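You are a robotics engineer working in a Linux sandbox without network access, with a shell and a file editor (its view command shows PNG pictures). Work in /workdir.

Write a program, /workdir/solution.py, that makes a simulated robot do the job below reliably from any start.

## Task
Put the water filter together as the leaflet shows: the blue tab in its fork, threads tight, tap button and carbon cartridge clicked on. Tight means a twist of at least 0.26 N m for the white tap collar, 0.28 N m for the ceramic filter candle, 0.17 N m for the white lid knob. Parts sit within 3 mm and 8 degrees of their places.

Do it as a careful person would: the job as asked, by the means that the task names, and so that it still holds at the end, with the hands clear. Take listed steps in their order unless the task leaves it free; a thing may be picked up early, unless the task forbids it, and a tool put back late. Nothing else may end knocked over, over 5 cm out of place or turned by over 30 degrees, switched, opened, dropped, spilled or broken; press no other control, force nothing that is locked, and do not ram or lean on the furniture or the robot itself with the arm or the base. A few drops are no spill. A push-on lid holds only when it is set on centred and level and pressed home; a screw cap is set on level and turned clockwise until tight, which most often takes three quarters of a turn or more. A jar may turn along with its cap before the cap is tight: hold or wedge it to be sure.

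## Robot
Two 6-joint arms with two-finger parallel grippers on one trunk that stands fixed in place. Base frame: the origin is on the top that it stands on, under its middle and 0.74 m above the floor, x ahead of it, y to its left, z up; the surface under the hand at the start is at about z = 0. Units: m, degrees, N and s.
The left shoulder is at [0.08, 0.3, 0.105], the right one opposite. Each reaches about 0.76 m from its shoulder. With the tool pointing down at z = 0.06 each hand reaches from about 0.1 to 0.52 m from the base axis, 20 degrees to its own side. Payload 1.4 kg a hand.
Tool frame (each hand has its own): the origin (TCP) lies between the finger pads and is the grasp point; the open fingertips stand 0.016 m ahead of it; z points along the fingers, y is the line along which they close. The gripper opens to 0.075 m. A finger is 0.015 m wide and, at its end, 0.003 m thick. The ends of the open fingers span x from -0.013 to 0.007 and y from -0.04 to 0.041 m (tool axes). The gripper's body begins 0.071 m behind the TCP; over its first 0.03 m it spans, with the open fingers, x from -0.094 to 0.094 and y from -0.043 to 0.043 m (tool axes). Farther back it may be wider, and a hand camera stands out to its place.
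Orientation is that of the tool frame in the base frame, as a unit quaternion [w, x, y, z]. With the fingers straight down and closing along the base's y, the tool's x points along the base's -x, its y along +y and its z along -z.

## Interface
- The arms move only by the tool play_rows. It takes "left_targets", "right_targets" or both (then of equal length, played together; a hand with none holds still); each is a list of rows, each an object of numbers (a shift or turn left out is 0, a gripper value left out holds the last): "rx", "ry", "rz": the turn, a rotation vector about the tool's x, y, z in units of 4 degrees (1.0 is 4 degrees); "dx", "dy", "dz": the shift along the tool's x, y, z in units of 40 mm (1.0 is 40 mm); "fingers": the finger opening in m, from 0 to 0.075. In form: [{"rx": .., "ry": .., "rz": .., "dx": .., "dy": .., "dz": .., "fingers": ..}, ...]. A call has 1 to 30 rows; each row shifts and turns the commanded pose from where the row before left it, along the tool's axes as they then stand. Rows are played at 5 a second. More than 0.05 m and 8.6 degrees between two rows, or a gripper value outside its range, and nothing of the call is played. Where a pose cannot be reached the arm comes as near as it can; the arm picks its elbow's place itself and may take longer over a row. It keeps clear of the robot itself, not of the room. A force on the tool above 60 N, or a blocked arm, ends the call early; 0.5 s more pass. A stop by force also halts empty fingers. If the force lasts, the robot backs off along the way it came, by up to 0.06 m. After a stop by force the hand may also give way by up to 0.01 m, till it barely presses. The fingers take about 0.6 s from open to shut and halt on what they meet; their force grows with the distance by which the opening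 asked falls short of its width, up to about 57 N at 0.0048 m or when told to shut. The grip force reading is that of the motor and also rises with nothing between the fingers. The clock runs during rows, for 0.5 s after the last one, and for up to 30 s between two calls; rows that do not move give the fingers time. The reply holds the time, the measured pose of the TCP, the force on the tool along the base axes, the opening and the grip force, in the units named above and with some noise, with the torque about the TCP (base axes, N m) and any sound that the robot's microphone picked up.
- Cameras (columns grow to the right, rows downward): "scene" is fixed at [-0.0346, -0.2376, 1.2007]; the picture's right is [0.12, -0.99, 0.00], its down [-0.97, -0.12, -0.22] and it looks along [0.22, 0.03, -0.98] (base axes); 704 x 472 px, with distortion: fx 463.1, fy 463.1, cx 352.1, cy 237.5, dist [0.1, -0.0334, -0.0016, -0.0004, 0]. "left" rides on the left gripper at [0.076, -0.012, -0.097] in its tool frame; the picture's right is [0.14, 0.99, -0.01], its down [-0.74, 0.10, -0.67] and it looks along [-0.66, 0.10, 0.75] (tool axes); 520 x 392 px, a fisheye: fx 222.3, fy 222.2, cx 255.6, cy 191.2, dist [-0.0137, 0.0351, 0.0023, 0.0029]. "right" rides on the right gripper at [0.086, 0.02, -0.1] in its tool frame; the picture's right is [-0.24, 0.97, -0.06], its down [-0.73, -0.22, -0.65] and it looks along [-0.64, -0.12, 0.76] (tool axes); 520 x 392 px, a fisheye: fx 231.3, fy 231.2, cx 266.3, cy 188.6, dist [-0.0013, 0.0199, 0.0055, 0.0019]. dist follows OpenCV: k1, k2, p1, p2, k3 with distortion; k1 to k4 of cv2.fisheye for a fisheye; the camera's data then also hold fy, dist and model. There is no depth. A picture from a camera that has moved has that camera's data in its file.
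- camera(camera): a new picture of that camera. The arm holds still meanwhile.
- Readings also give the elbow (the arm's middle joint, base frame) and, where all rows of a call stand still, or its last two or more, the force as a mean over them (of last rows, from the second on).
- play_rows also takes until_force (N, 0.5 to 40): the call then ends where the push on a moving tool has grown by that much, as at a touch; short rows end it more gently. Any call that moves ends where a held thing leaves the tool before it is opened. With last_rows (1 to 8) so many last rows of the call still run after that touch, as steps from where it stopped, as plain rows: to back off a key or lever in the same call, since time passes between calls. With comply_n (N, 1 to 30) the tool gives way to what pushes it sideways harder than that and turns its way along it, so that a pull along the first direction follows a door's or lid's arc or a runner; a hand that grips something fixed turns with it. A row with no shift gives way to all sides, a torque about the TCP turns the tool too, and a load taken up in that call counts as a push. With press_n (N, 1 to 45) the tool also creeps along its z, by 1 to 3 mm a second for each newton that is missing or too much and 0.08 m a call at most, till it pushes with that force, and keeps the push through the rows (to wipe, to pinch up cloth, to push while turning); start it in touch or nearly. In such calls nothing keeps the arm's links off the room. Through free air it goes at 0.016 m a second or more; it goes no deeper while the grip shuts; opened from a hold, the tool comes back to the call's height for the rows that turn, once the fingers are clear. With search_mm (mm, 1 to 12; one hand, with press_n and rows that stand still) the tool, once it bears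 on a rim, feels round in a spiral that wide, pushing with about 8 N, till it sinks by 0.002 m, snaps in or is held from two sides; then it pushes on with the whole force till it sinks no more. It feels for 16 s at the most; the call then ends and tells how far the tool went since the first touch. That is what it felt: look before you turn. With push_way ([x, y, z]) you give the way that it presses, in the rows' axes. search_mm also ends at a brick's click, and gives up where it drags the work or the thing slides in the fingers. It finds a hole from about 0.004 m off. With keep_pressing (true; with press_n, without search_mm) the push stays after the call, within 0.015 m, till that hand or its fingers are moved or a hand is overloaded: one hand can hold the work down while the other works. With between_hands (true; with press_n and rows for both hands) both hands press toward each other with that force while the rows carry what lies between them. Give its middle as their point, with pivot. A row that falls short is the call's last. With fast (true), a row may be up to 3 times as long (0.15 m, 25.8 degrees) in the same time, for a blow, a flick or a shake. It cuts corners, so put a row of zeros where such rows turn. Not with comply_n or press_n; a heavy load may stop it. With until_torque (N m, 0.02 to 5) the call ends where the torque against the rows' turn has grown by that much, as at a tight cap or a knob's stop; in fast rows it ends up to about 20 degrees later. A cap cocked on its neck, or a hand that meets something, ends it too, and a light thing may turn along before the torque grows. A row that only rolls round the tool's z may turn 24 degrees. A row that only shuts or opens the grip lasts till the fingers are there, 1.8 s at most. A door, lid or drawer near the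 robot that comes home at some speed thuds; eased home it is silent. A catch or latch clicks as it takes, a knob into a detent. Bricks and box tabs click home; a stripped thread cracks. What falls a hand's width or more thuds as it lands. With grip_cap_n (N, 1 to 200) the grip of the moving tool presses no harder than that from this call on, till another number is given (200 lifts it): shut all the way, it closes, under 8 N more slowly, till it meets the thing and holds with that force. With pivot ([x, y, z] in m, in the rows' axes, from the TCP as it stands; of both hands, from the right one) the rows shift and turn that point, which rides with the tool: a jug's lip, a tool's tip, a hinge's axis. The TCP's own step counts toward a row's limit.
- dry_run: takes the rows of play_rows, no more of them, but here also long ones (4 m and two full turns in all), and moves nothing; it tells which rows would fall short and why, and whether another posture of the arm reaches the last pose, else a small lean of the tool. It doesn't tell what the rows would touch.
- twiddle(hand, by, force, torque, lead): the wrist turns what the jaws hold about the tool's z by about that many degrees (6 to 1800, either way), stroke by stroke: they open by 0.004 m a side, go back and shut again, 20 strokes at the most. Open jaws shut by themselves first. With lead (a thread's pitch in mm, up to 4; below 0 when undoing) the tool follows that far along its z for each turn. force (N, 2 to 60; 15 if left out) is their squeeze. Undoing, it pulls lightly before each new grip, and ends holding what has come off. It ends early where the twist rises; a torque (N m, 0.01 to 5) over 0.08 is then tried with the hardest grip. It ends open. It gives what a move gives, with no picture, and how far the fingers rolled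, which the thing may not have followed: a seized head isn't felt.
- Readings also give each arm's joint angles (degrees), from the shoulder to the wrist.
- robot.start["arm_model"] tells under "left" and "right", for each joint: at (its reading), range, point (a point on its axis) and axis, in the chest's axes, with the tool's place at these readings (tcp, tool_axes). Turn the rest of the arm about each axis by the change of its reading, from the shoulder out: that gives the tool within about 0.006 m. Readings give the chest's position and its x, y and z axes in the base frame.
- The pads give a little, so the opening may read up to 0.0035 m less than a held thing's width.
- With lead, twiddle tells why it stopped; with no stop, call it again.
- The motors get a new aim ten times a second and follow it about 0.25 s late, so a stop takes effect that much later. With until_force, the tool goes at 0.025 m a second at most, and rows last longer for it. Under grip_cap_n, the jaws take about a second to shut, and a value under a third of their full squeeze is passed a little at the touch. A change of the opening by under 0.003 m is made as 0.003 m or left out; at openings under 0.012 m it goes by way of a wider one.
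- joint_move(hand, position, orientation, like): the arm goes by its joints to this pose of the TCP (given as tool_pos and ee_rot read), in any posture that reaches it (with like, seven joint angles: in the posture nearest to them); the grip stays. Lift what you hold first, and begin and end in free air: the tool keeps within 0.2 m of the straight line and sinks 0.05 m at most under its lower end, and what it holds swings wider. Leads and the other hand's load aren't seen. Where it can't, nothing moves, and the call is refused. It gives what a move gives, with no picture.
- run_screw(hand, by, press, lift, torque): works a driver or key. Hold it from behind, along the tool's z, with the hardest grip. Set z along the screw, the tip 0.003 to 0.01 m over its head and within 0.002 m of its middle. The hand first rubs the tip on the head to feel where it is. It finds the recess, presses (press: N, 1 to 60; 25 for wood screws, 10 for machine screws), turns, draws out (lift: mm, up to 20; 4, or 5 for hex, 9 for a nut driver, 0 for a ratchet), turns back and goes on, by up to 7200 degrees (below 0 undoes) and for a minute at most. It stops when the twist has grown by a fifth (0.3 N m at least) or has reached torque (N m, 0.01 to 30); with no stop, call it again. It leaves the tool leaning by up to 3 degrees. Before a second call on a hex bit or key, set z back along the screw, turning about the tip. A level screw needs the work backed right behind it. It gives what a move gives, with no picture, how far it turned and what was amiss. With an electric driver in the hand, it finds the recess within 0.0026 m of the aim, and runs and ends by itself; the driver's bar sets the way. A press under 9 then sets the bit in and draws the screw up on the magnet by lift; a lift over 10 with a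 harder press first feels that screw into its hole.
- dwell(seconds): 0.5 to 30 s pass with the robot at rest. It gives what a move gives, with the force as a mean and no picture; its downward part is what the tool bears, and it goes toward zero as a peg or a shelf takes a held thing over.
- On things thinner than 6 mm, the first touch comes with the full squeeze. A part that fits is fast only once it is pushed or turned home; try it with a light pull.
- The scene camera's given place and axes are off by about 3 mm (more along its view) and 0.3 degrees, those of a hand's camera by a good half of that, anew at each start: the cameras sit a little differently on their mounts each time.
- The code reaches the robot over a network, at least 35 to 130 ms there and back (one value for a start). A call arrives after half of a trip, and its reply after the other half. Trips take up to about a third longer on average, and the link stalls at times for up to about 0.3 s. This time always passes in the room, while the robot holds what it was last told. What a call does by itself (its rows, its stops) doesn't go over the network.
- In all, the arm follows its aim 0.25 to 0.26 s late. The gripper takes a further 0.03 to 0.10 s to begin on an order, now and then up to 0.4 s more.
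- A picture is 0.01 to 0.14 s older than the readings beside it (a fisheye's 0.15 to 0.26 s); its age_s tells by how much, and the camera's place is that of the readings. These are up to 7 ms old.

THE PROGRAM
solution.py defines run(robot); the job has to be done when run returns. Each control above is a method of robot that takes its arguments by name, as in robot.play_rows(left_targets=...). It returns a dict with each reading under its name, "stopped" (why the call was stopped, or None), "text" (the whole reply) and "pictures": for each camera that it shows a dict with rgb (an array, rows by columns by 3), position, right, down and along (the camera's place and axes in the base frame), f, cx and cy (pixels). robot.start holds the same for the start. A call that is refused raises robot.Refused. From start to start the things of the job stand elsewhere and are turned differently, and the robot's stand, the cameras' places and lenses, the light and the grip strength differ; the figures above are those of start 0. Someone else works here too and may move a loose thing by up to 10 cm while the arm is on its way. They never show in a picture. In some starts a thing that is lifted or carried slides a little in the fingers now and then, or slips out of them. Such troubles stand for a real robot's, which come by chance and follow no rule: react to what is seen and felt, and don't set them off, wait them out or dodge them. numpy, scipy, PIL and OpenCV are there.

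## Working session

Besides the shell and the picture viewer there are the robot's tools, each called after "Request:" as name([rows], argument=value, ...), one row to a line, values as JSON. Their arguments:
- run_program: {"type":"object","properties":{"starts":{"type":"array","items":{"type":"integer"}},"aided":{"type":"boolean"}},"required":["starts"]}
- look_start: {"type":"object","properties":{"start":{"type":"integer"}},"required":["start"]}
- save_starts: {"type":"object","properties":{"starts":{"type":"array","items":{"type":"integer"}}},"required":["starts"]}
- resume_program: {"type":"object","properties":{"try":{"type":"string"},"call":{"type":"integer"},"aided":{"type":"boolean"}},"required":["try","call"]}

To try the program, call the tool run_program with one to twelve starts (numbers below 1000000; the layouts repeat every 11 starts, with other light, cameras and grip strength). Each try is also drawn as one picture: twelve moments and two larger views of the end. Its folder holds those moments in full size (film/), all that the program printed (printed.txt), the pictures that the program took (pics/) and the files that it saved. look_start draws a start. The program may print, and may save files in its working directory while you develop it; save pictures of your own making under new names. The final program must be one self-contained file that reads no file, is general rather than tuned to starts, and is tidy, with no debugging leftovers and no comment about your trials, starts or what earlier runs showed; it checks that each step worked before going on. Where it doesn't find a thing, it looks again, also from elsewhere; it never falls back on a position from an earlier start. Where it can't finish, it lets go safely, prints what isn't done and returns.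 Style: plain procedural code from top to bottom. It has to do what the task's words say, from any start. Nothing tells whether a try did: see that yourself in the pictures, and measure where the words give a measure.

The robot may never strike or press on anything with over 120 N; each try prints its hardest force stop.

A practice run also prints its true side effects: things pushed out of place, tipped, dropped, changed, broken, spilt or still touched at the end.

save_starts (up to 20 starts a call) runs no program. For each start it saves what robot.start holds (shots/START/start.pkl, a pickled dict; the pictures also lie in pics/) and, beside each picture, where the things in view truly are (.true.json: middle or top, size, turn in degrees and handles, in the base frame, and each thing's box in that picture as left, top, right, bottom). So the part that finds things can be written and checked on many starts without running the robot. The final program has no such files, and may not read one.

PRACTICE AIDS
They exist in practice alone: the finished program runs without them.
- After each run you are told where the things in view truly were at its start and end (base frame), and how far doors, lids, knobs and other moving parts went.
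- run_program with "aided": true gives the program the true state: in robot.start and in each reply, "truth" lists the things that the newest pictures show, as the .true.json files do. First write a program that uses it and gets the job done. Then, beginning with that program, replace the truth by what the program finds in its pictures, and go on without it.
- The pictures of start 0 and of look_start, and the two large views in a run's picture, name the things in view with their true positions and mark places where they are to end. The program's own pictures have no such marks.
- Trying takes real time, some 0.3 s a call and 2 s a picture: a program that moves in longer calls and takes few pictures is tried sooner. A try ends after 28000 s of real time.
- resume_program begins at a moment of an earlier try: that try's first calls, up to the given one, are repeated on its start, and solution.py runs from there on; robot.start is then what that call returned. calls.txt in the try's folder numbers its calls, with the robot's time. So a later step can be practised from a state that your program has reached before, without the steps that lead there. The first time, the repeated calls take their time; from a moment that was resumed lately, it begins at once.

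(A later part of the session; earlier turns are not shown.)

```bash
cd /workdir && cat src/j_hands.py src/k_build.py src/z_run.py
```

```text
# ---------------------------------------------------------------- picking up and setting down

STIFFNESS = np.radians([350, 350, 350, 15, 15, 12]) * 1000  # of the joints, in N mm a degree


def push_way(arm, way=-UP):
    """This direction of the room in the axes of the arm's rows."""
    here, there = links(arm, joints_for(arm, np.array([shift(*way * step) @ true_tool(arm) for step in (0, 10)])))[3]
    step = (inv(here) @ there)[:3, 3]
    return (step / norm(step)).tolist()


def press(arm, force, rows):
    """Goes down till the hand pushes with this light force. Gives how far it sank."""
    before = true_tool(arm)[2, 3]
    play(arm, [row()] * rows, press_n=force, push_way=push_way(arm))
    return before - true_tool(arm)[2, 3]


def strain(arm, joints, point, force):
    """By how much the soft joints give at these readings, when the hand pushes on the point with this force."""
    held = apply(inv(true_tool(arm, joints)), point)
    return np.degrees(force @ slopes_of(lambda q: apply(true_tool(arm, q), held), joints)) / STIFFNESS


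def bear(arm, point, force, turns, way=-UP, **options):
    """Pushes squarely on the point while the hand swings round it through these turns; the push stays on.
    The joints are sent on by as much as they give. Tells whether a torque ended the swing."""
    joints = joints_for(arm, shift(*point) @ spin("z", np.array(turns, float)) @ shift(*-point) @ true_tool(arm))
    strained = np.clip([q + strain(arm, q, point, force * way / norm(way)) for q in joints], LOW, HIGH)
    stopped = play(arm, rows_through(arm, strained), press_n=force - 2.5, push_way=push_way(arm, way), **options)
    arm.strain = 0.0 if stopped else strained[-1] - joints[-1]
    return stopped


def lower(arm, goal, force=4):
    """Lets the hand down gently to the goal's height, or till it rests. Gives how far above the goal it ends."""
    for _ in range(6):
        left = true_tool(arm)[2, 3] - goal[2, 3]
        rows = int(np.clip(left / 2 + 3, 4, 30))
        sunk = press(arm, force, rows)
        if left - sunk < 0.5 or sunk < 0.2 * rows:
            break
    return true_tool(arm)[2, 3] - goal[2, 3]


def grip(arm, kind, askew=False):
    set_fingers(arm, 0, 4, grip_cap_n=PARTS[kind].squeeze)
    if not -7 < arm.opening - PARTS[kind].width * cell.size < (22 if askew else 4):
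        raise Trouble(f"the fingers missed the {kind}")


def go_above(thing, plan):
    """Takes the hand above its grasp, by eye. Tells whether the plan still holds there."""
    arm, planned = plan.arm, thing.pose

    def above(height):
        return shift(z=height) @ grasp_of(thing.kind, thing.pose, plan.pick, plan.tilt, plan.way)

    park(other(arm))
    travel(arm, above(HOVER), open_width(thing.kind, plan.way))
    watch(thing, 8)
    for _ in range(4):
        if not locate(snap(arm), thing):
            cell.things.remove(thing)
            cell.mistaken.append(thing)
            raise Lost(f"the {thing.kind} is not where it was seen")
        off = offset_of(inv(planned) @ thing.pose)
        if norm(off[:3]) > (16 if plan.merit > 20 else 6) or norm(off[3:]) > 8:
            return False
        if norm(true_tool(arm)[:2, 3] - above(0)[:2, 3]) < 4:
            break
        move(arm, above(HOVER * 0.8))
    return not barred(arm, above(0))


def take(thing, plan):
    """Goes down on the thing from above it, grips it and lifts it. For a flat thing, the fingers feel for the table."""
    arm, spec = plan.arm, PARTS[thing.kind]
    aim = grasp = grasp_of(thing.kind, thing.pose, plan.pick, plan.tilt, plan.way)
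    if spec.flat:
        move(arm, shift(z=4) @ grasp, 8.0)
        aim = shift(z=lower(arm, shift(z=-6) @ grasp, 3) - 6) @ grasp
        if norm((true_tool(arm) - aim)[:3, 3]) > 1.2:
            hop(arm, aim)
    else:
        move(arm, grasp, 8.0)
        settle(arm, grasp, 0.8)
    off = offset_of(inv(true_tool(arm)) @ aim)
    thing.hold = nudge(off * (1, 0, 1, 0, 1, 0)) @ inv(grasp) @ thing.pose @ spin("z", plan.pick)
    thing.grasped = thing.hold = thing.hold @ spin("z", -plan.pick * (thing.kind == "deck"))
    grip(arm, thing.kind, plan.way % 180)
    arm.load = thing
    rise(arm, HOVER)
    if not holds(arm):
        raise Lost(f"the {thing.kind} did not come along")


def holds(arm):
    """Whether the hand still has its load. A thin wall is not felt between the fingers, so it has to show."""
    spec = arm.load and PARTS[arm.load.kind]
    if spec and not (check_hold(snap(arm)) if spec.aside else arm.opening > 0.4 * spec.width):
        arm.load = None
    return bool(arm.load)


def let_go(arm, height=HOVER):
    set_fingers(arm, arm.opening + 13, 3)
    arm.load = None
    rise(arm, height)


def set_down(arm, pose, turn):
    """Sets the load down on the table at this pose, with the hand at this turn round it."""
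    thing = arm.load
    for _ in range(2):
        goal = pose @ spin("z", turn * (thing.kind != "deck")) @ inv(thing.hold)
        travel(arm, shift(z=25) @ goal)
        before = thing.hold
        check_hold(snap(arm))
        if norm(offset_of(inv(before) @ thing.hold)) < 4:
            break
    lower(arm, shift(z=-5) @ goal)
    thing.pose, thing.stopovers = pose, thing.stopovers + 1
    let_go(arm)
    watch(thing, 12 if thing.lying else 3)
    locate(snap(arm), thing)


def fetch(kind, goal):
    """Picks up a part of this kind so that it can be put at the goal, by way of a stopover if need be."""
    for _ in range(12):
        if not any(thing.kind == kind for thing in cell.things):
            raise Lost(f"no {kind} is to be seen")
        thing, plan, stopover = next_carry(kind, goal)
        if stopover is None and not plan.arm.calibrated:
            calibrate(plan.arm)
        if go_above(thing, plan):
            take(thing, plan)
            if stopover is None:
                return plan
            set_down(plan.arm, stopover, plan.put)
    raise Trouble(f"the {kind} cannot be picked up")


# ---------------------------------------------------------------- building the filter

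TWISTS = {"collar": (0.26, 7, 12), "candle": (0.28, 7, 24), "knob": (0.17, 7, 18)}  # tight twist; pushes: running, tightening
WIDE = ("deck", "tank", "lid")
PUSHES = {"seal": (4.6, 24.2, (12, 20)), "button": (18, 6, (20, 28, 35, 42, 47.5)), "carbon": (29.6, 6, (20, 28, 35, 42, 47.5))}


def seated(arm, seat):
    """The tool's pose with its load in the seat."""
    return cell.base.pose @ seat @ inv(arm.load.hold)


def off_seat(arm, seat):
    """Looks how the load stands off the seat: a shift and a turn in the seat's axes."""
    if not check_hold(see_base(arm)):
        raise Trouble(f"the {arm.load.kind} does not show in the fingers")
    return offset_of(inv(cell.base.pose @ seat) @ true_tool(arm) @ arm.load.hold)


def align(arm, seat, height):
    """Brings the load to this height above the seat, by eye. A small part in a leaning hand slides ahead
    when it lands, so it is brought in a little short."""
    bottom = (true_tool(arm) @ arm.load.hold)[:3, 3]
    giving = true_tool(arm, arm.joints - strain(arm, arm.joints, bottom, -5 * UP)) @ arm.load.hold
    slide = (inv(cell.base.pose @ seat)[:3, :3] @ (giving[:3, 3] - bottom))[:2]
    seat = seat @ shift(*-0.3 * slide * max(1 - 6 / norm(slide), 0) * (arm.load.kind in TWISTS))
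    for count, gain in enumerate((1, 1, 0.6, 0.5)):
        off = off_seat(arm, seat)
        if count and norm(off[:2]) < 0.7 and norm(off[3:]) < 1 and (arm.load.kind != "deck" or abs(off[5]) < 0.3):
            break
        hop(arm, shift(z=height + 3 * (count == 0)) @ seated(arm, seat @ shift(*off[:2] * (1 - gain))))


def goes_in(offs):
    """For offsets from a seat (x, y, turn): the chances that the part's rim, and that the deck's tab, go in."""
    return expit(5 - 4.5 * norm(offs[..., :2])), expit(5 - 4.5 * np.abs(offs[..., 1] + 1.7 * offs[..., 2]))


def felt_side(arm, seat, free_force, free_torque):
    """Toward which side a wide load is off, by where it bears on the rim: a vector in the seat's axes."""
    lever = (true_tool(arm) - true_tool(arm) @ arm.load.hold)[:3, 3]
    force = arm.force - free_force
    bears = np.cross(UP, 1000 * (arm.torque - free_torque) + np.cross(lever, force)) / max(force[2], 2)
    side = (inv(cell.base.pose @ seat)[:3, :3] @ bears)[:2] / max(norm(bears), 60)
    return side * (-1 if arm.load.kind == "tank" else 1)


def peck(arm, seat):
    """Sets the load down again and again, each time where it is likeliest to go in, till it does."""
    kind, spec = arm.load.kind, PARTS[arm.load.kind]
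    counts = np.array([1, 1, kind == "deck"])
    rng = np.random.default_rng(0)
    errors = rng.standard_t(4, (2000, 3)) * (1.0, 1.0, 0.5) * counts  # that the eye may make
    belief = np.ones(len(errors))
    for _ in range(16):
        before, free = arm.joints, (arm.force, arm.torque)
        if lower(arm, seated(arm, seat)) < 0.75 * spec.caught * cell.size:
            return
        side, off = felt_side(arm, seat, *free) * (kind in WIDE), off_seat(arm, seat)
        if off[2] < spec.caught:
            return
        place, rests = cell.base.pose @ seat, off[[0, 1, 5]] * counts
        landed = offset_of(inv(place) @ true_tool(arm, before) @ arm.load.hold)[[0, 1, 5]] * counts
        offs = np.linspace(landed, rests, 7)[1:, None] + errors
        rim, tab = goes_in(offs)
        belief *= 1.15 - (rim * tab ** counts[2]).max(0)
        belief *= np.exp(2 * ((1 - rim[-1]) * (offs[-1, :, :2] @ side) / norm(offs[-1, :, :2]) + counts[2] * rim[-1] * side[0]))
        aims = -rng.choice(errors, 300, p=belief / belief.sum())
        rim, tab = goes_in(aims[:, None] + errors)
        x, y, turn = aims[((rim * tab ** counts[2]) @ belief).argmax()] - (0.7 * landed + 0.3 * rests)
        hop(arm, place @ shift(x, y, 7) @ spin("z", turn) @ inv(place) @ true_tool(arm))
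    raise Trouble(f"the {kind} does not go into its place")


def hook_on(arm, seat):
    """Hooks the seal's free side over the tap's neck, draws it up against the neck and lays it level."""
    side = np.sign(inv(arm.load.hold)[1, 3])

    def ring(slack, height, droop):
        return seat @ shift(0, side * (11 - slack), PARTS["seal"].caught + height) @ spin("x", side * droop) @ shift(y=-11 * side)

    align(arm, ring(2.5, 10, 12), 0)
    lower(arm, seated(arm, seat), 2)
    HOOK(arm, seat, ring)


def put_in(arm, seat):
    """Lowers the load into its place, as far as it goes with a light push."""
    spec = PARTS[arm.load.kind]
    height = (spec.rim - spec.seat) * cell.size + 4
    travel(arm, shift(z=height + 9) @ seated(arm, seat))
    if arm.load.kind == "seal":
        return hook_on(arm, seat)
    if arm.load.kind == "tank":  # it passes the candles with room to spare, and the deck shows only from lower down
        settle(arm, shift(z=height + 9) @ seated(arm, seat), 2)
        height = 10
        if press(arm, 4, 30) < 65:
            raise Lost("the tank does not pass the candles")
    align(arm, seat, height)
    peck(arm, seat)


def push_home(kind, seat):
    """Pushes the part down with the fingertips, harder and harder; one that clicks on, till it clicks. Gives the arm.
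    The seal is first swept off the top of the tap's neck from within, as a tyre is mounted."""
    top, opening, forces = PUSHES[kind]

    def tips(turn, tilt, height=0, x=0, y=0):
        return (cell.base.pose @ seat @ spin("z", turn) @ shift(x, y, top + height) @ grow(1 / cell.size)
                @ spin("y", -tilt) @ DOWN @ shift(-5.5, 0, -16))

    start = PARTS[kind].caught + 4
    arm, tilt, turn, _ = best_hand(tips, (8, 14, 20, 28, 36, 44), (0, start + 12), opening + 3, False)
    park(other(arm))
    travel(arm, tips(turn, tilt, start + 12))
    see_base(arm)
    if kind == "seal":
        set_fingers(arm, 0, 3, grip_cap_n=200)
        spiral = np.tile(circle(1, 0, 12)[:, :2], (2, 1)) * np.minimum(np.arange(24.0), 9.5)[:, None]
        settle(arm, tips(turn, tilt, 14))
        play(arm, rows_through(arm, joints_for(arm, np.array([tips(turn, tilt, 13.7, x, y) for x, y in spiral]))))
        rise(arm, 9)
    set_fingers(arm, opening * cell.size, 3, grip_cap_n=200)
    settle(arm, tips(turn, tilt, start), 0.4)
    inward = -apply(cell.base.pose, seat[:3, 3] * (1, 1, 0)) + cell.base.pose[:3, 3]
    lower(arm, tips(turn, tilt), 6)
    for force in forces:
        bear(arm, apply(true_tool(arm), (5.5, 0, 16)), force, [0] * 5, inward / 650 - UP)
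        if clicked():
            break
    rise(arm, HOVER)
    set_fingers(arm, 45, 2)
    return arm


def clicked():
    return "snap" in cell.heard or "click" in cell.heard


def twist(arm, kind, seat, degrees):
    """Turns the part in the fingers clockwise, by this much at most. Tells whether it is tight now.
    For the last bit the hand bears down hard, so that nothing turns along."""
    tight, push, hard_push = TWISTS[kind]
    start = true_tool(arm)
    centre = np.r_[apply(cell.base.pose, seat[:3, 3])[:2], apply(start, (0, 0, 8))[2]]
    bear(arm, centre, push, [0])
    if not bear(arm, centre, push, np.linspace(0, -degrees, int(degrees / 7.5) + 2)[1:], until_torque=0.55 * tight):
        return False
    for count in range(20):
        felt = (arm.torque + np.cross(true_tool(arm)[:3, 3] - centre, arm.force) / 1000)[2]
        wanting = 1.4 * tight + 0.05 - felt
        if count and wanting < 0:
            return True
        if -offset_of(true_tool(arm) @ inv(start))[5] > degrees - 4 or count > 3 and felt < 0.6 * tight:
            break
        bear(arm, centre, hard_push, [-np.clip(1 + 10 * wanting, 1.5, 3.5) * (count > 0)] * 3)
    return False


def screw(kind, seat):
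    """Screws the part down, stroke by stroke, till it is tight. Gives the arm."""
    name = "candle's top" if kind == "candle" else kind
    width = PARTS[name].width * cell.size

    def grasp(turn, tilt, height=3):
        return grasp_of(name, cell.base.pose @ seat @ shift(z=height), turn, tilt)

    arm, tilt, turn, stroke = best_hand(grasp, PARTS[name].tilts, (0, 20), width + 14, True)
    park(other(arm))
    travel(arm, grasp(turn, tilt, 30), width + 14)
    for _ in range(int(2400 / stroke)):
        loosen(BASE, (1, 1, 1))
        see_base(arm)
        rows = rows_through(arm, joints_for(arm, line(true_tool(arm), grasp(turn, tilt), 8.0)))
        play(arm, rows + [row(), row(fingers=width - 8)], grip_cap_n=200)
        if not width - 5 < arm.opening < width + 4:
            raise Trouble(f"the fingers missed the {kind}")
        if twist(arm, kind, seat, stroke):
            let_go(arm)
            return arm
        rows, arm.strain = easing(arm) + [row(fingers=width + 14)], 0.0
        back = offset_of(grasp(turn, tilt) @ inv(true_tool(arm)))[5]
        turns = np.linspace(turn - back, turn, int(abs(back) / 14) + 2)[1:]
        play(arm, rows + rows_through(arm, joints_for(arm, grasp(turns, tilt, 4)), pace=1.8), fast=True)
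    rise(arm, HOVER)
    raise Trouble(f"the {kind} does not get tight")


def seat_check(arm, kind, seat):
    """How far the part sits off its seat, as a shift and a turn; None if it does not show there."""
    loosen(BASE, (1.5, 1.5, 1))
    view = snap(arm)
    locate(view, cell.base)
    spread = [1.0, 1.0, 3, 1.5, 1.5, 3 if kind == "deck" else 0.01] if kind in WIDE else [0.7, 0.7, 4, 3, 3, 0.01]
    screen = screen_for(view, cell.base) + placed(cell.built, cell.base.pose)
    found = fit(view, SHAPES[kind], cell.base.pose @ seat, spread, screen)
    if found.score > LEAST and coloured(view, kind, found.pose, screen):
        return offset_of(inv(cell.base.pose @ seat) @ found.pose)


def show_on_filter(loose=()):
    """Gives the filter the shape of what is built, and of a part that rests on it still loose."""
    cell.base.shape, cell.base.face = cell.built + list(loose), cell.built[cell.covered:] + list(loose)


def add_to_filter(kind, seat, off):
    """From now on the part belongs to the filter's shape. What comes on a wide part goes by where that part lies."""
    if kind in WIDE:
        play_in_seat = shift(*off[:2]) @ spin("z", off[5])
        cell.base.pose, cell.built = cell.base.pose @ play_in_seat, placed(cell.built, inv(play_in_seat))
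    cell.covered = len(cell.built) if kind in ("deck", "lid") else cell.covered
    cell.built = cell.built + placed(SHAPES[kind], seat)
    cell.fitted.append(kind)
    show_on_filter()


def place(kind, seat):
    """Brings a part to its seat and lets go of it. Gives the arm, and whether the part is fast already."""
    plan = fetch(kind, cell.base.pose @ seat)
    arm, thing, cell.heard = plan.arm, plan.arm.load, ""
    loosen(BASE, (0.4, 0.4, 0.15))
    put_in(arm, seat @ spin("z", plan.put * (kind != "deck")))
    fast = twist(arm, kind, seat, plan.stroke) if kind in TWISTS else kind not in PUSHES or clicked()
    cell.things.remove(thing)
    show_on_filter(placed(SHAPES[kind], seat @ shift(z=0 if fast else 3)))
    let_go(arm)
    return arm, fast


def fasten(kind, seat, arm, fast):
    """Pushes or screws the part home unless it is fast, and checks that it sits in its place."""
    if not fast:
        arm = screw(kind, seat) if kind in TWISTS else push_home(kind, seat)
    show_on_filter(placed(SHAPES[kind], seat) * (kind in TWISTS))
    off = seat_check(arm, kind, seat)
    if off is None or abs(off[2]) > 2.5:
        raise Trouble(f"the {kind} is not in its place")
    add_to_filter(kind, seat, off)


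# ---------------------------------------------------------------- the job

ATTEMPTS = 6
STEPS = [(kind, stud) for kind in PARTS if kind in MARKS for stud in range(MARKS[kind][0])]


def begin(robot):
    set_up(robot)
    first = overview(prepare(robot.start["pictures"]["scene"]))
    cell.clutter = [box((-100, 900), (-1200, 1200), (-10, 130)), box((600, 900), (-1200, 1200), (0, 400))]
    for arm in cell.arms:
        rise(arm, 50)
    survey(MARKS, [first])
    cell.studs = sorted(STUDS, key=lambda stud: -sum(norm(apply(cell.base.pose, (*stud, 0)) - arm.foot[:3, 3]) for arm in cell.arms))


def put_aside(arm):
    """Sets the load down on the bare table."""
    thing = arm.load
    turns = np.zeros(1) if thing.lying or thing.kind == "deck" else TURNS
    for pose in free_places(thing):
        merit = merits(arm, pose @ spin("z", turns) @ inv(thing.hold), (0, HOVER), arm.opening + 13, obstacles())
        if merit.max() > 8:
            return set_down(arm, pose, turns[merit.argmax()])
    raise Trouble(f"there is no room to set the {thing.kind} down")


def recover(kind):
    """After a mishap: lifts the hands clear, finds all things anew and sets down what a hand still holds."""
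    for arm in cell.arms:
        if arm.load and not check_hold(snap(arm)) and arm.opening < PARTS[arm.load.kind].width * cell.size - 5:
            arm.load = None
        if not arm.load:
            set_fingers(arm, arm.opening + 13, 3)
        rise(arm, 130 if arm.load else 60)
    survey([kind])
    for arm in cell.arms:
        if arm.load:
            put_aside(arm)


def do_step(kind, stud):
    """Fits one part, with some more tries if anything goes wrong."""
    seat, hand = seat_of(kind, stud), None
    for attempt in range(ATTEMPTS):
        try:
            if attempt:
                recover(kind)
                hand = hand if missing(kind) else None
            hand = hand or place(kind, seat)
            return fasten(kind, seat, *hand)
        except Trouble as trouble:
            print(f"{kind}: {trouble}")
    raise Trouble(f"the {kind} could not be fitted")


def run(robot):
    try:
        begin(robot)
        for kind, stud in STEPS:
            do_step(kind, stud)
        print("The filter is put together.")
    except Trouble as trouble:
        print(f"Stopped: {trouble}. Not done:", ", ".join(kind for kind, _ in STEPS[len(cell.fitted):]))
    for arm in cell.arms:
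        park(arm)
```

```bash
cd /workdir && cat src/f_motion.py src/g_look.py src/h_scene.py
```

```text
# ---------------------------------------------------------------- keeping clear and moving

ROW_UNITS = {"dx": 40, "dy": 40, "dz": 40, "rx": 4, "ry": 4, "rz": 4}
ROOM = 22.0  # more clearance than this counts no further
UPPER_ARM, FOREARM = [box((-35, 35), (-40, 40), (-30, 300), 0)], [box((-35, 275), (-40, 40), (-30, 100), 0)]
WRIST_LINK = [box((-40, 35), (-35, 35), (-110, 0), 0)]
ARM_BALLS = [np.array([(x, 0, 60, 33) for x in (90, 130, 170, 210, 245)]), np.array([(0, 0, -40, 33)])]
STAND = [post(0, 0, 54, 50, -10), dict(box((-24, 24), (-24, 24), (0, 700)), clear=True)] + [
    dict(body, guarded=True) for y in (300, -300)
    for body in (post(64, y, 61, 112, -10), post(60, y, 46, 160), box((22, 102), (y - 106, y + 106), (-10, 57)))]


def arm_shape(arm):
    tool = true_tool(arm)
    parts = [placed(shape, pose) for shape, pose in zip((UPPER_ARM, FOREARM, WRIST_LINK), links(arm, arm.joints))]
    camera = box(*(arm.mount[:3, 3, None] + ((-65, 25), (-18, 18), (-25, 12))), 0)
    load = placed(arm.load.shape, arm.load.hold) if arm.load else []
    return sum(parts, placed(gripper_shape(arm.opening) + [camera] + load, tool))


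def other(arm):
    return cell.arms[arm.side > 0]


def standing():
    return [thing for thing in cell.things if not any(thing is arm.load for arm in cell.arms)]


def obstacles(without=None):
    """Everything on the table as one shape."""
    return sum((placed(thing.shape, thing.pose) for thing in standing() if thing is not without), STAND + cell.clutter)


def clearance(arm, joints, opening, around, carried=None):
    """For each set of joint angles, how near the arm and the points it carries come to the shape around."""
    tools = true_tool(arm, joints)
    groups = [(tools, gripper_balls(opening, arm.mount[:3, 3])), *zip(links(arm, joints)[1:3], ARM_BALLS)]
    if carried is not None:
        groups.append((tools, np.c_[carried, np.zeros(len(carried))]))
    points = np.concatenate([apply(poses, balls[:, :3]) for poses, balls in groups], 1)
    radii = np.concatenate([balls[:, 3] for _, balls in groups])
    over_table = points[..., 2] - cell.errors[TABLE] + 10 * (radii == 0)
    return np.minimum((np.minimum(distances(around, points), over_table) - radii).min(1), ROOM)


def skin(shape):
    """Points that outline a shape for keeping it clear of others."""
    spacing = max(8.0, shape[0]["high"][0] / 4)
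    points = np.concatenate([outline(shape, np.array(eye), spacing / 1e4)[0] for eye in ((1e4, 0, 0), (0, 1e4, 0))])
    return points[np.unique(np.round(points / spacing * 1.5), axis=0, return_index=True)[1]]


def row(offset=(0.0,), fingers=None):
    """The row for this shift and turn; with fingers, also for that opening."""
    values = {key: float(value / unit) for key, unit, value in zip(ROW_UNITS, ROW_UNITS.values(), offset)}
    return values if fingers is None else dict(values, fingers=float(np.clip(fingers, 0, 75)) / 1000)


def play(arm, rows, **options):
    """Plays the rows. Tells whether a force or torque ended them early."""
    arm.strain = 0.0
    for first in range(0, len(rows), 30):
        try:
            note(cell.robot.play_rows(**{arm.name + "_targets": rows[first:first + 30]}, **options))
        except cell.robot.Refused as refusal:
            raise Trouble(f"a move was refused ({refusal})")
        if arm.load and "left the tool" in str(cell.reply["stopped"]):
            kind, arm.load = arm.load.kind, None
            raise Lost(f"the {kind} slipped out of the fingers")
        if cell.reply["stopped"]:
            return True
    return False


def rows_through(arm, joints, brisk=False, pace=1.0):
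    """Rows from the tool's reading through the poses of these joint readings; brisk ones skip some."""
    if joint_margin(joints).min() < -1:
        raise Trouble(f"the {arm.name} arm does not reach there")

    def length(a, b):
        step = offset_of(inv(a) @ b)
        return max(norm(step[:3]) / 47, norm(step[3:]) / 8.3) / pace

    poses, here, rows = links(arm, joints)[3], links(arm, arm.joints + arm.strain)[3], []
    for i, pose in enumerate(poses):
        if brisk and i + 1 < len(poses) and length(here, poses[i + 1]) < 1:
            continue
        step, count = offset_of(inv(here) @ pose), int(length(here, pose)) + 1
        for k in range(count):
            rows.append(row(offset_of(inv(nudge(step * k / count)) @ nudge(step * (k + 1) / count))))
        here = pose
    return rows


def line(start, goal, stride):
    """Poses on the straight way to goal, at most stride apart."""
    step = offset_of(inv(start) @ goal)
    count = int(max(norm(step[:3]) / stride, norm(step[3:]) / min(stride / 2, 6))) + 1
    return np.array([start @ nudge(step * k / count) for k in range(1, count + 1)])


def move(arm, goal, stride=15.0, rest=1, **options):
    """Moves the tool straight to goal, then rests for so many rows."""
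    rows = rows_through(arm, joints_for(arm, line(true_tool(arm), goal, stride)))
    return play(arm, rows + [row()] * rest, **options)


def settle(arm, goal, within=0.5):
    """Moves to goal and corrects what the soft joints fell short by."""
    for _ in range(3):
        error = offset_of(inv(true_tool(arm)) @ goal)
        if norm(error[:3]) < within and norm(error[3:]) < 1:
            return
        move(arm, goal)


def rise(arm, height):
    """Straight up by this height, or as far as the arm gets. A hand that has pressed needs a second go."""
    goal = shift(z=height) @ true_tool(arm)
    for _ in range(2):
        joints = joints_for(arm, line(true_tool(arm), goal, 15.0))
        joints = joints[np.cumprod(joint_margin(joints) > 0.5) > 0]
        if len(joints) and goal[2, 3] - true_tool(arm)[2, 3] > min(5, height / 2):
            play(arm, rows_through(arm, joints))


def hop(arm, goal):
    """Goes to a near goal from above. All joints come in the same way each time, so their friction and play repeat."""
    up, over, down = joints_for(arm, np.array([shift(z=9) @ true_tool(arm), shift(z=9) @ goal, goal]))
    swung = np.clip([up, over + (0.8, 0, 0, 0, 2, 1.5), over, down], LOW, HIGH)
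    play(arm, rows_through(arm, swung[[0, 1, 1, 2, 3, 3]]))


def easing(arm):
    """Rows that end a push."""
    return rows_through(arm, np.array([arm.joints] * 3)) if np.any(arm.strain) else []


def set_fingers(arm, opening, rows=4, **options):
    play(arm, easing(arm) + [row(fingers=opening)] * rows, **options)


def way_to(arm, goal):
    """Joint readings along a free way to the goal's, by way of up to two points above its ends."""
    around = obstacles() + arm_shape(other(arm))
    carried = apply(arm.load.hold, skin(arm.load.shape)) if arm.load else None
    ends = np.array([arm.joints, goal])
    end_points, end_gaps = true_tool(arm, ends)[:, :3, 3], clearance(arm, ends, arm.opening, around, carried)

    def leg(a, b, stride=4):
        return np.linspace(a, b, int(np.abs(b - a) @ (1, 1, 0.7, 0.5, 0.4, 0.3) / stride) + 2)[1:]

    def spare(a, b):
        joints = leg(a, b)
        away = norm(true_tool(arm, joints)[:, None, :3, 3] - end_points)
        wanted = np.minimum((end_gaps - 2 + 0.15 * away).min(1), ROOM - 2)
        return (clearance(arm, joints, arm.opening, around, carried) - wanted).min()

    rng, near = np.random.default_rng(0), [[end] for end in ends]
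    tried = {}
    for scatter in (0, 0.4, 0.7, 1.0, 1.3, 1.3):
        for end, points in zip(ends, near):
            raised = end + scatter * rng.normal((0, -22, -8, 0, 0, 0), (8, 14, 18, 18, 8, 20), (6, 6))
            points += [q for q in np.clip(raised, LOW + 3, HIGH - 3) if scatter and spare(end, q) > 0]
        pairs = [(i, j) for i in range(len(near[0])) for j in range(len(near[1])) if (i, j) not in tried]
        pairs.sort(key=lambda p: norm(np.diff([ends[0], near[0][p[0]], near[1][p[1]], ends[1]], axis=0)).sum())
        for i, j in pairs[:14]:
            tried[i, j] = spare(near[0][i], near[1][j])
            if tried[i, j] > 0:
                corners = [ends[0], near[0][i], near[1][j], ends[1]]
                return np.concatenate([leg(a, b, 1) for a, b in zip(corners, corners[1:])])
    raise Trouble(f"no free way for the {arm.name} arm")


def travel(arm, goal, opening=None):
    """Takes the tool through free air to the goal pose; an empty hand takes on this opening there."""
    joints = joints_for(arm, goal)
    if joint_margin(joints) < 0:
        raise Trouble(f"the {arm.name} arm does not reach there")
    stopped = play(arm, rows_through(arm, way_to(arm, joints), brisk=True) + [row(fingers=opening)] * 2)
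    if stopped or norm(true_tool(arm)[:3, 3] - goal[:3, 3]) > 20:
        raise Trouble(f"the {arm.name} arm was stopped on its way")


def barred(arm, goal):
    """Asks the robot whether its own body bars the straight way to the goal, and bears that in mind."""
    joints = joints_for(arm, line(true_tool(arm), goal, 15.0))
    answer = cell.robot.dry_run(**{arm.name + "_targets": rows_through(arm, joints)})["text"]
    short = max(map(float, re.findall(r"short by ([0-9.]+) m", answer)), default=0.0) > 0.0
    arm.barred += [joints[-1]] * short
    return short


def tool_at(point, heading, tilt):
    """The tool pose at a point, with level jaws; the fingers lean from straight down toward the heading."""
    return shift(*point) @ spin("z", heading) @ spin("y", -tilt) @ DOWN


def park(arm):
    """Takes the arm high and to its own side."""
    goal = arm.foot @ spin("z", 55 * arm.side) @ tool_at((290, 0, 260), 0, 40)
    if norm(true_tool(arm)[:3, 3] - goal[:3, 3]) > 30:
        travel(arm, goal)


# ---------------------------------------------------------------- looking with a hand's camera

LEAST, GOOD = 0.3, 0.5  # the agreement of a thing's edges at which it counts as seen, and as well seen


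def snap(arm):
    """A view from the hand's camera, placed where the filter expects it."""
    view = prepare(cell.robot.camera(camera=arm.name)["pictures"][arm.name])
    view.arm, view.joints = arm, joints_of(arm, view.pose @ inv(arm.bracket))
    forget(slice(arm.block.stop - 6, arm.block.stop), PLAY_DOUBT)
    view.pose = true_tool(arm, view.joints) @ arm.mount
    return view


def screen_for(view, thing):
    """What may hide the thing from the view: the hands, their loads and the other things."""
    arm, tool = view.arm, view.pose @ inv(view.arm.mount)
    screen = placed(gripper_shape(arm.opening), tool) + arm_shape(other(arm))
    if arm.load and arm.load is not thing:
        screen += placed(arm.load.shape, tool @ arm.load.hold)
    return sum((placed(it.shape, it.pose) for it in standing() if it is not thing and norm((it.pose - tool)[:3, 3]) < 400), screen)


def watch(thing, doubt):
    """Makes a loose thing the one in view, its place known only to within doubt."""
    cell.watched = thing
    forget(THING, [doubt, doubt, doubt * (1.0 if thing.lying else 0.6)])


def corrected(thing, change):
    """The thing's pose after this change of the filter's state."""
    x, y, turn = change[BASE] if thing is cell.base else change[THING] * (thing is cell.watched)
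    place = thing.pose[:3, 3]
    return (shift(*place + (x, y, change[TABLE])) @ spin("z", turn) @ shift(*-place) @ thing.pose
            @ grow(1 + change[SIZE] / 100))


def coloured(view, kind, pose, screen):
    """Whether the seal shows red at this pose, or a washer black; their edges alone are easily mistaken."""
    if kind not in ("seal", "washer"):
        return True
    points = apply(pose, circle(12.8, 4.6, 24))
    seen = ~hidden(screen, points, view.pose[:3, 3])
    red, green, blue = sample(view.rgb, to_pixels(view, apply(inv(view.pose), points))[None])[0].T
    return (seen & (red > 1.4 * np.maximum(green, blue) if kind == "seal" else green < 0.4)).sum() > 0.7 * seen.sum()


def best_fit(view, thing, pose, spreads):
    """Fits the thing with wider and wider spreads, till one fits well. Gives the fit and its spread's number."""
    screen, best, most = screen_for(view, thing), (None, None), 0.0
    for number, spread in enumerate(spreads):
        found = fit(view, thing.face, pose, spread, screen)
        merit = found.score - 0.007 * found.values @ found.values - 0.07 * number
        if found.score > LEAST + 0.05 * number and merit > max(most, LEAST - 0.1):
            best, most = ((found, number), merit) if coloured(view, thing.kind, found.pose, screen) else (best, most)
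        if most > GOOD - 0.04:
            break
    return best


def locate(view, thing):
    """Fits a thing that rests on the table, and lets the filter learn from it. Gives the fit, or None."""
    forget(LOOKS, np.array([20, 30, 30]) / thing.face[0]["high"][0])
    arm, before = view.arm, cell.errors.copy()

    def seen(camera, where):
        return grow(1 / size_of(where)) @ inv(camera) @ where

    def expected(errors):
        size, *leans = errors[LOOKS]
        where = corrected(thing, errors - before) @ nudge([0, 0, 0, *leans, 0]) @ grow(1 + size / 100)
        return seen(true_tool(arm, view.joints, errors) @ arm.mount, where)

    back, place = inv(expected(before)), BASE if thing is cell.base else THING
    slopes = slopes_of(lambda errors: offset_of(back @ expected(errors)), before)
    slacks = [np.array([1, 1, 0.5]) * slack for slack in ((0, 4, 14) if thing is cell.base else (0, 14))]
    spreads = [np.linalg.cholesky(slopes @ cell.doubt @ slopes.T + slopes[:, place] * slack ** 2 @ slopes[:, place].T)
               for slack in slacks]
    found, number = best_fit(view, thing, thing.pose, spreads)
    if not found:
        return None
    loosen(place, slacks[number])
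    gain = cell.doubt @ slopes.T @ inv(spreads[number].T)
    measured = offset_of(back @ seen(view.pose, found.pose))
    for _ in range(3):
        missing = measured - offset_of(back @ expected(cell.errors))
        cell.errors = cell.errors + gain @ np.linalg.solve(spreads[number], missing)
    cell.doubt = cell.doubt - gain @ (np.eye(6) - found.doubt) @ gain.T
    view.pose = true_tool(arm, view.joints) @ arm.mount
    change = cell.errors - before
    growth = grow(1 + change[SIZE] / 100)
    cell.size *= growth[0, 0]
    for it in cell.things:
        it.pose, it.hold, it.grasped = corrected(it, change), it.hold @ growth, it.grasped @ growth
    return found


def see_base(arm):
    """Takes a picture and finds the filter in it. Gives the view."""
    view = snap(arm)
    if not locate(view, cell.base):
        raise Lost("the filter's base is not where it was seen")
    return view


def check_hold(view):
    """Fits the hand's load and notes how it sits in the fingers; it may have slid since it was grasped."""
    arm, thing = view.arm, view.arm.load
    tool = view.pose @ inv(arm.mount)
    axes, grip = thing.grasped[:3, :3].T / size_of(thing.grasped), apply(inv(thing.grasped), (0, 0, 6))
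    ray = grip - apply(inv(thing.grasped), arm.mount[:3, 3])
    seeming = np.r_[ray * 0.25 / thing.face[0]["high"][0], 0, 0, 0]
    spreads = []
    for slide in (1.0, 3.5):
        turns = axes * (1.0, 2.5 * slide, 1.0)
< truncated 32 characters >block([[axes * (1.2 * slide, 0.6, 1.2 * slide), np.cross(grip, np.radians(turns.T)).T],
                                       [np.zeros((3, 3)), turns]]), seeming])
    found, number = best_fit(view, thing, tool @ thing.grasped, spreads)
    if found:
        thing.hold = thing.grasped @ nudge(spreads[number][:, :6] @ found.values[:6])
        thing.grasped = thing.hold if number else thing.grasped
    return found


def new_thing(kind, pose, lying=False):
    """shape: all its bodies; face: those that it is recognised by; hold: its pose in the tool's axes while held."""
    cell.count += 1
    return SimpleNamespace(number=cell.count, kind=kind, shape=SHAPES[kind], face=SHAPES[kind], pose=pose, lying=lying,
                           hold=np.eye(4), grasped=np.eye(4), stopovers=0)


def calibrate(arm):
    """Looks at the base from several sides, so that the filter knows the arm's errors there."""
    park(other(arm))
    for swing, tilt, back, side in ((0, 35, 50, 0), (30, 20, 70, 50), (-35, 45, 40, -50), (0, 50, 130, 0), (0, 25, 20, 0)):
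        middle = cell.base.pose[:3, 3]
        heading = bearing(middle - arm.foot[:3, 3]) + swing * arm.side
        back += max(norm(middle - arm.foot[:3, 3]) - 520, 0)
        point = apply(shift(*middle) @ spin("z", heading), (-back, side * arm.side, 185))
        goals = np.array([tool_at(point, heading, tilt + more) for more in (0, 10, 20, 30)])
        good = merits(arm, goals, (0,), arm.opening, obstacles()) > 12
        if good.any():
            travel(arm, goals[good][0])
            see_base(arm)
    arm.calibrated = True


# ---------------------------------------------------------------- finding the things on the table

# Colours against the table's: brightness, red against blue, green, and roughness; and how far each may be off.
PLAIN = np.array([(-0.05, -0.01, 0.0, 0), (0.3, 0.08, 0.04, 9)])
WHITE = np.array([(0.2, 0.03, 0.0, 0), (0.22, 0.07, 0.04, 9)])
GREY = np.array([(-0.53, -0.07, 0.0, 0), (0.28, 0.09, 0.04, 9)])
MOTTLED = np.array([(-0.65, -0.04, 0.0, 0.42), (0.7, 0.1, 0.04, 0.12)])
BLACK = np.array([(-1.25, -0.12, 0.0, 0), (0.3, 0.12, 0.05, 9)])
HOLE = np.array([(-1.6, -0.2, 0.0, 0), (0.55, 0.3, 0.12, 9)])
BLUE = np.array([(-0.47, -0.96, -0.06, 0), (0.35, 0.25, 0.12, 9)])
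MESH = np.array([(-0.42, -0.44, -0.03, 0), (0.4, 0.2, 0.06, 9)])
GLASS = np.array([(-0.15, -0.15, 0.01, 0), (0.25, 0.12, 0.05, 9)])
RED = np.array([(-0.55, 0.42, -0.12, 0), (0.3, 0.22, 0.07, 9)])
CLAY = np.array([(0.12, 0.27, 0.02, 0), (0.25, 0.1, 0.04, 9)])
# For each kind: how many there are, the least agreement of its edges and of its colours, its circles
# (radius, height) that show from above, and circles of colour. The kinds that are hardest to mistake come first.
MARKS = {
    "lid": (1, 0.4, 0.45, [(86.8, 10)], [(35, 18, BLUE), (72, 14, BLUE)]),
    "deck": (1, 0.35, 0.6, [(79.9, 18.4), (87, 10)], [(25, 18.4, WHITE), (65, 18.4, WHITE)]),
    "base": (1, 0.42, 0.5, [(84.1, 44.9), (32, 51.3), (83.8, 120.3)], [(82, 85, GLASS)]),
    "tank": (1, 0.42, 0.5, [(83.4, 116.4), (83.4, 0)], [(82, 58, GLASS)]),
    "sleeve": (3, 0.5, 0.65, [(22.9, 69), (20.2, 69)], [(7, 69, HOLE), (21.5, 69, MESH)]),
    "washer": (3, 0.6, 0.65, [(16.8, 3), (5.9, 3)], [(11.5, 4.5, BLACK), (1, 2, GREY), (24, 0, PLAIN)]),
    "seal": (1, 0.45, 0.65, [(14.9, 3), (10.8, 3)], [(12.8, 4.6, RED), (22, 0, PLAIN)]),
    "button": (1, 0.65, 0.65, [(13.4, 14.6)], [(2, 18, BLUE), (8, 17, BLUE), (28, 0, PLAIN)]),
    "candle": (3, 0.3, 0.55, [], [(4, 37, CLAY), (14, 28, CLAY), (58, 0, PLAIN)]),
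    "collar": (1, 0.65, 0.65, [(15.8, 20.3), (5.2, 20.3)], [(11, 20.3, WHITE), (1, 20.3, HOLE)]),
    "mineral": (1, 0.55, 0.65, [(27.3, 30.6), (12.4, 38)], [(20, 30.6, WHITE), (5, 39.3, WHITE)]),
    "knob": (1, 0.6, 0.65, [(17.3, 24.8)], [(2, 28.5, WHITE), (7, 28, WHITE), (12, 27, WHITE), (34, 0, PLAIN)]),
    "carbon": (1, 0.22, 0.6, [(26.8, 28.4)], [(8, 29.6, MOTTLED), (20, 29.6, MOTTLED), (40, 20, PLAIN)]),
    "spindle": (1, 0.2, 0.65, [(9.3, 38)], [(0, 14, GREY), (0, 26, GREY), (5, 38, GREY), (0, 52, GREY), (19, 30, PLAIN)]),
}
LYING = shift(z=18.7) @ spin("y", 90) @ shift(z=-44)  # a candle on its side


def silhouette(view, shape, margin=2):
    """The pixels that the shape covers."""
    mask = np.zeros_like(view.valid)
    for body in shape:
        points = apply(inv(view.pose) @ body["pose"], body["points"])
        if points[:, 2].min() > 5:
            cv2.fillConvexPoly(mask, cv2.convexHull(to_pixels(view, points).clip(-999, 1999).astype(np.int32)), 1)
    return ndimage.binary_dilation(mask, iterations=margin)


def cover(view, shape):
    """Leaves out what the shape hides."""
    view.valid[silhouette(view, [body for body in shape if not body["clear"]])] = 0
    view.field *= view.valid[..., None]


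def from_above(view, image, height=0):
    """The image laid on the table's map, as if all in it were at this height."""
    height = 4 * round(height / 4)
    if height not in view.levels:
        view.levels[height] = to_pixels(view, apply(inv(view.pose), MAP + (height + cell.errors[TABLE]) * UP))
    return sample(image, view.levels[height])


def overview(view):
    """Readies a view for searching: leaves out the robot and takes the colours against the table's."""
    view.levels = {}
    cover(view, arm_shape(cell.arms[0]) + arm_shape(cell.arms[1]) + STAND)
    worktop = (from_above(view, view.valid) > 0) & (np.abs(MAP[..., :2] - (320, 0)) < (300, 650)).all(-1)
    columns, rows = view.levels[0][worktop][::7].T.astype(int)
    v, u = (np.indices(view.valid.shape).T - (rows.mean(), columns.mean())).T.clip(-0.55 * view.f, 0.55 * view.f) / view.f
    terms, shades = np.stack([u * 0 + 1, u, v, u * u, u * v, v * v], -1), np.log(view.rgb + 0.02)
    factors = np.r_[[np.median(shades[rows, columns], 0)], np.zeros((5, 3))]
    for within in (0.3, 0.2, 0.15, 0.1):
        plain = np.abs(shades[rows, columns] - terms[rows, columns] @ factors - within / 4).max(1) < within
        some = terms[rows[plain], columns[plain]]
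        factors = np.linalg.solve(some.T @ some + np.diag([1e-6, 1, 1, 3, 3, 3]), some.T @ shades[rows[plain], columns[plain]])
    rgb = view.rgb / np.exp(terms @ factors)
    grey = rgb.mean(2) + 0.15
    bright = np.log(grey - 0.05) - 0.08
    rough = np.sqrt(np.abs(ndimage.gaussian_filter(bright ** 2, 2.5) - ndimage.gaussian_filter(bright, 2.5) ** 2))
    view.tone = np.float32(np.stack([bright, (rgb[..., 0] - rgb[..., 2]) / grey, (rgb[..., 1] - rgb.mean(2)) / grey, rough], -1))
    sharp = gradients(np.float32(rgb))[0] > 0.07 ** 2
    view.busy = sharp | (np.abs(ndimage.gaussian_filter(view.tone[..., :3], (1, 1, 0)) - (-0.3, -0.03, 0)) > (0.5, 0.15, 0.07)).any(-1)
    return view


def like(tones, valid, colour):
    """How well the tones agree with the colour, from 0 to 1."""
    return np.float32(np.where(valid, np.exp(-0.25 * (((tones - colour[0]) / colour[1]) ** 2).sum(-1)), 0.4))


def ring_means(image, radius):
    """The image's mean on a circle round each place of the map; of an edge field, what runs along the circle."""
    count = int(radius / PITCH) + 3
    offsets = PITCH * (np.arange(-count, count + 1)[:, None] * 1j + np.arange(-count, count + 1))
    ring = np.exp(-0.5 * ((np.abs(offsets) - radius) / 1.2) ** 2)
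    if image.ndim == 2:
        return cv2.filter2D(image, -1, ring / ring.sum())
    kernel = ring / ring.sum() * np.exp(2j * np.angle(offsets))
    return cv2.filter2D(image[..., 0], -1, kernel.real) + cv2.filter2D(image[..., 1], -1, kernel.imag)


def likeness(view, kind, size):
    """For each place of the map, how much it looks like a thing of this kind."""
    rings, colours = MARKS[kind][3:]
    edges = [ring_means(edge_field(from_above(view, view.image, z), from_above(view, view.valid, z), view.noise), r * size)
             for r, z in rings]
    shades = [ring_means(from_above(view, like(view.tone, view.valid, colour), z), r * size) for r, z, colour in colours]
    return 1.5 * np.abs(np.prod(shades, 0)) ** (1 / len(shades)) + sum(edges) / max(len(edges), 1)


def colour_match(view, kind, pose):
    """How well the colours agree with a thing of this kind at the pose, or at each of a stack."""
    marks = [(circle(radius, height, 12), colour) for radius, height, colour in MARKS[kind][4]]
    if kind == "candle":
        marks = [(np.array([(-10, y, z) for y in across for z in along]), colour) for across, along, colour
                 in (((-11, 0, 11), (20, 32, 44, 56, 68), CLAY), ((-7, 7), (7, 84), WHITE))]
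    if kind == "deck":
        marks.append((circle(5, 12, 4) + (99, 0, 0), BLUE))
    spots = [(to_pixels(view, apply(inv(view.pose) @ pose, points)), colour) for points, colour in marks]
    shades = [like(sample(view.tone, at), sample(view.valid, at), colour).mean(-1) for at, colour in spots]
    return np.prod(shades, 0) ** (1 / len(shades))


def candidates(view, kind):
    """The places that look most like a thing of this kind: each the agreement of edges and colours, and the pose."""
    shape, alike, found = SHAPES[kind], likeness(view, kind, cell.size), []
    best = alike.max()
    while len(found) < 5 and alike.max() > best - 0.6:
        place = MAP[np.unravel_index(alike.argmax(), alike.shape)]
        alike[norm(MAP - place) < 1.3 * shape[0]["high"][0] + 12] = -9
        poses = shift(*place + cell.errors[TABLE] * UP) @ spin("z", np.arange(0.0, 360.0, 5.0)) @ grow(cell.size)
        spread = np.eye(6)[:, (0, 1, 5)] * (2.5, 2.5, 3)
        if kind == "candle":
            poses = np.concatenate([shift(x, y) @ poses[:36] for x in range(-18, 19, 4) for y in range(-18, 19, 4)])
            pose = poses[colour_match(view, kind, poses @ LYING).argmax()]
            poses, spread = pose @ spin("z", np.array([0, 180])) @ LYING, np.eye(6)[:, (1, 2, 3)] * (3, 4, 5)
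        elif kind == "deck":
            poses = poses[[colour_match(view, kind, poses).argmax()]]
        elif kind == "base":
            poses = poses[np.argsort([agreement(view, visible_edges(view, shape[2:], pose, []), pose) for pose in poses])[-3:]]
        else:
            poses, spread = poses[:1], spread[:, :2]
        fitted = max((fit(view, shape, pose, spread, []) for pose in poses), key=lambda fitted: fitted.score)
        found.append((fitted.score, colour_match(view, kind, fitted.pose), fitted.pose))
    return found


def size_seen(views):
    """The size of the parts against their shapes, from the large round ones."""
    sizes = np.arange(0.82, 1.13, 0.02)
    merits = [sum(likeness(view, kind, size).max() for kind in ("lid", "tank") for view in views) for size in sizes]
    return np.average(sizes, weights=np.exp(15 / len(views) * (np.array(merits) - max(merits))))


def footprint(thing):
    radius = 18 if thing.lying else thing.shape[0]["high"][0]
    return apply(thing.pose, (0, 0, 44 * thing.lying))[:2], radius * size_of(thing.pose)


def find_thing(views, kind):
    """The likeliest further thing of this kind that shows in the views, or None."""
    found = sorted((each for view in views for each in candidates(view, kind)), key=lambda each: -each[0] - each[1])
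    for score, colour, pose in found:
        thing = new_thing(kind, pose, kind == "candle")
        middle, radius = footprint(thing)
        taken = standing() + [it for it in cell.mistaken if it.kind == kind]
        apart = all(norm(middle - footprint(it)[0]) > 0.8 * (radius + footprint(it)[1]) for it in taken)
        if score > MARKS[kind][1] and colour > MARKS[kind][2] and apart and distances(cell.clutter[1:], np.r_[middle, 0]) > 0:
            return thing


def missing(kind):
    return MARKS[kind][0] - cell.fitted.count(kind) - sum(it.kind == kind for it in cell.things)


def find_things(views):
    """Adds the missing things that show in the views, and maps what else stands on the table."""
    cell.size, cell.clutter = cell.size or size_seen(views[-1:]), []
    for thing in standing():
        cover(views[-1], placed(thing.shape, thing.pose))
    for kinds in (list(MARKS)[:4], list(MARKS)[4:]):
        for kind in kinds:
            while missing(kind) > 0 and (thing := find_thing(views, kind)):
                cell.things.append(thing)
                for view in views:
                    cover(view, placed(thing.shape, thing.pose))
        map_clutter(views)


def map_clutter(views):
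    """Maps what is not bare table in any view that shows it: low things, and large bright ones that stand tall."""
    def morphed(area, operation, width):
        disc = cv2.getStructuringElement(cv2.MORPH_ELLIPSE, (int(width / PITCH) | 1,) * 2)
        return cv2.morphologyEx(np.uint8(area), operation, disc) > 0

    known = sum((placed(thing.shape, thing.pose) for thing in standing()), [])
    seen, bare, bright = (np.zeros(MAP.shape[:2], bool) for _ in range(3))
    for view in views:
        shows = from_above(view, view.valid * ~silhouette(view, known, 4)) > 0
        busy = shows & (from_above(view, np.uint8(view.busy)) > 0)
        bright |= busy & (from_above(view, view.tone)[..., 0] > 0)
        seen, bare = seen | shows, bare | shows & ~morphed(busy, cv2.MORPH_CLOSE, 18)
    low = morphed(morphed(seen & ~bare, cv2.MORPH_OPEN, 16), cv2.MORPH_ERODE, 6)
    tall = morphed(bright & ~bare & (MAP[..., 0] > 450), cv2.MORPH_CLOSE, 60)
    tall &= morphed(morphed(tall, cv2.MORPH_OPEN, 110), cv2.MORPH_DILATE, 50)
    cell.clutter = [heap(low, 45), heap(tall, 290, 0.2)]
    cell.bare = ~low & ~tall & (from_above(views[0], np.ones_like(views[0].valid)) > 0)


def scene_view():
    picture = cell.robot.camera(camera="scene")["pictures"]["scene"]
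    return overview(prepare(picture))


def survey(kinds, views=()):
    """Finds all things anew, with the arms swung aside; looks again from elsewhere while one of these kinds is missing."""
    views = list(views)
    for heading, out, height in ((105, 270, 250), (135, 400, 260), (35, 270, 250)):
        for arm in cell.arms:
            if heading > 105:
                travel(arm, arm.foot @ spin("z", heading * arm.side) @ tool_at((270, 0, 250), 0, 40))
            travel(arm, arm.foot @ spin("z", heading * arm.side) @ tool_at((out, 0, height), 0, 40))
        views.append(scene_view())
        if heading == 105:
            cell.things = [arm.load for arm in cell.arms if arm.load] + ([cell.base] if cell.fitted else [])
            if cell.fitted:
                find_base(views[-1])
        find_things(views)
        if not any(missing(kind) for kind in kinds):
            break
    if not cell.fitted:
        cell.base = next((thing for thing in cell.things if thing.kind == "base"), None)
        forget(BASE, [8, 8, 2])


def find_base(view):
    """Finds the partly built filter again if it has been moved."""
    base = cell.base
    near, far = (fit(view, base.shape, base.pose, np.eye(6)[:, (0, 1, 5)] * spread, []) for spread in ((7, 7, 1), (45, 45, 8)))
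    if far.score > near.score + 0.08:
        base.pose = far.pose
        forget(BASE, [8, 8, 2])
```

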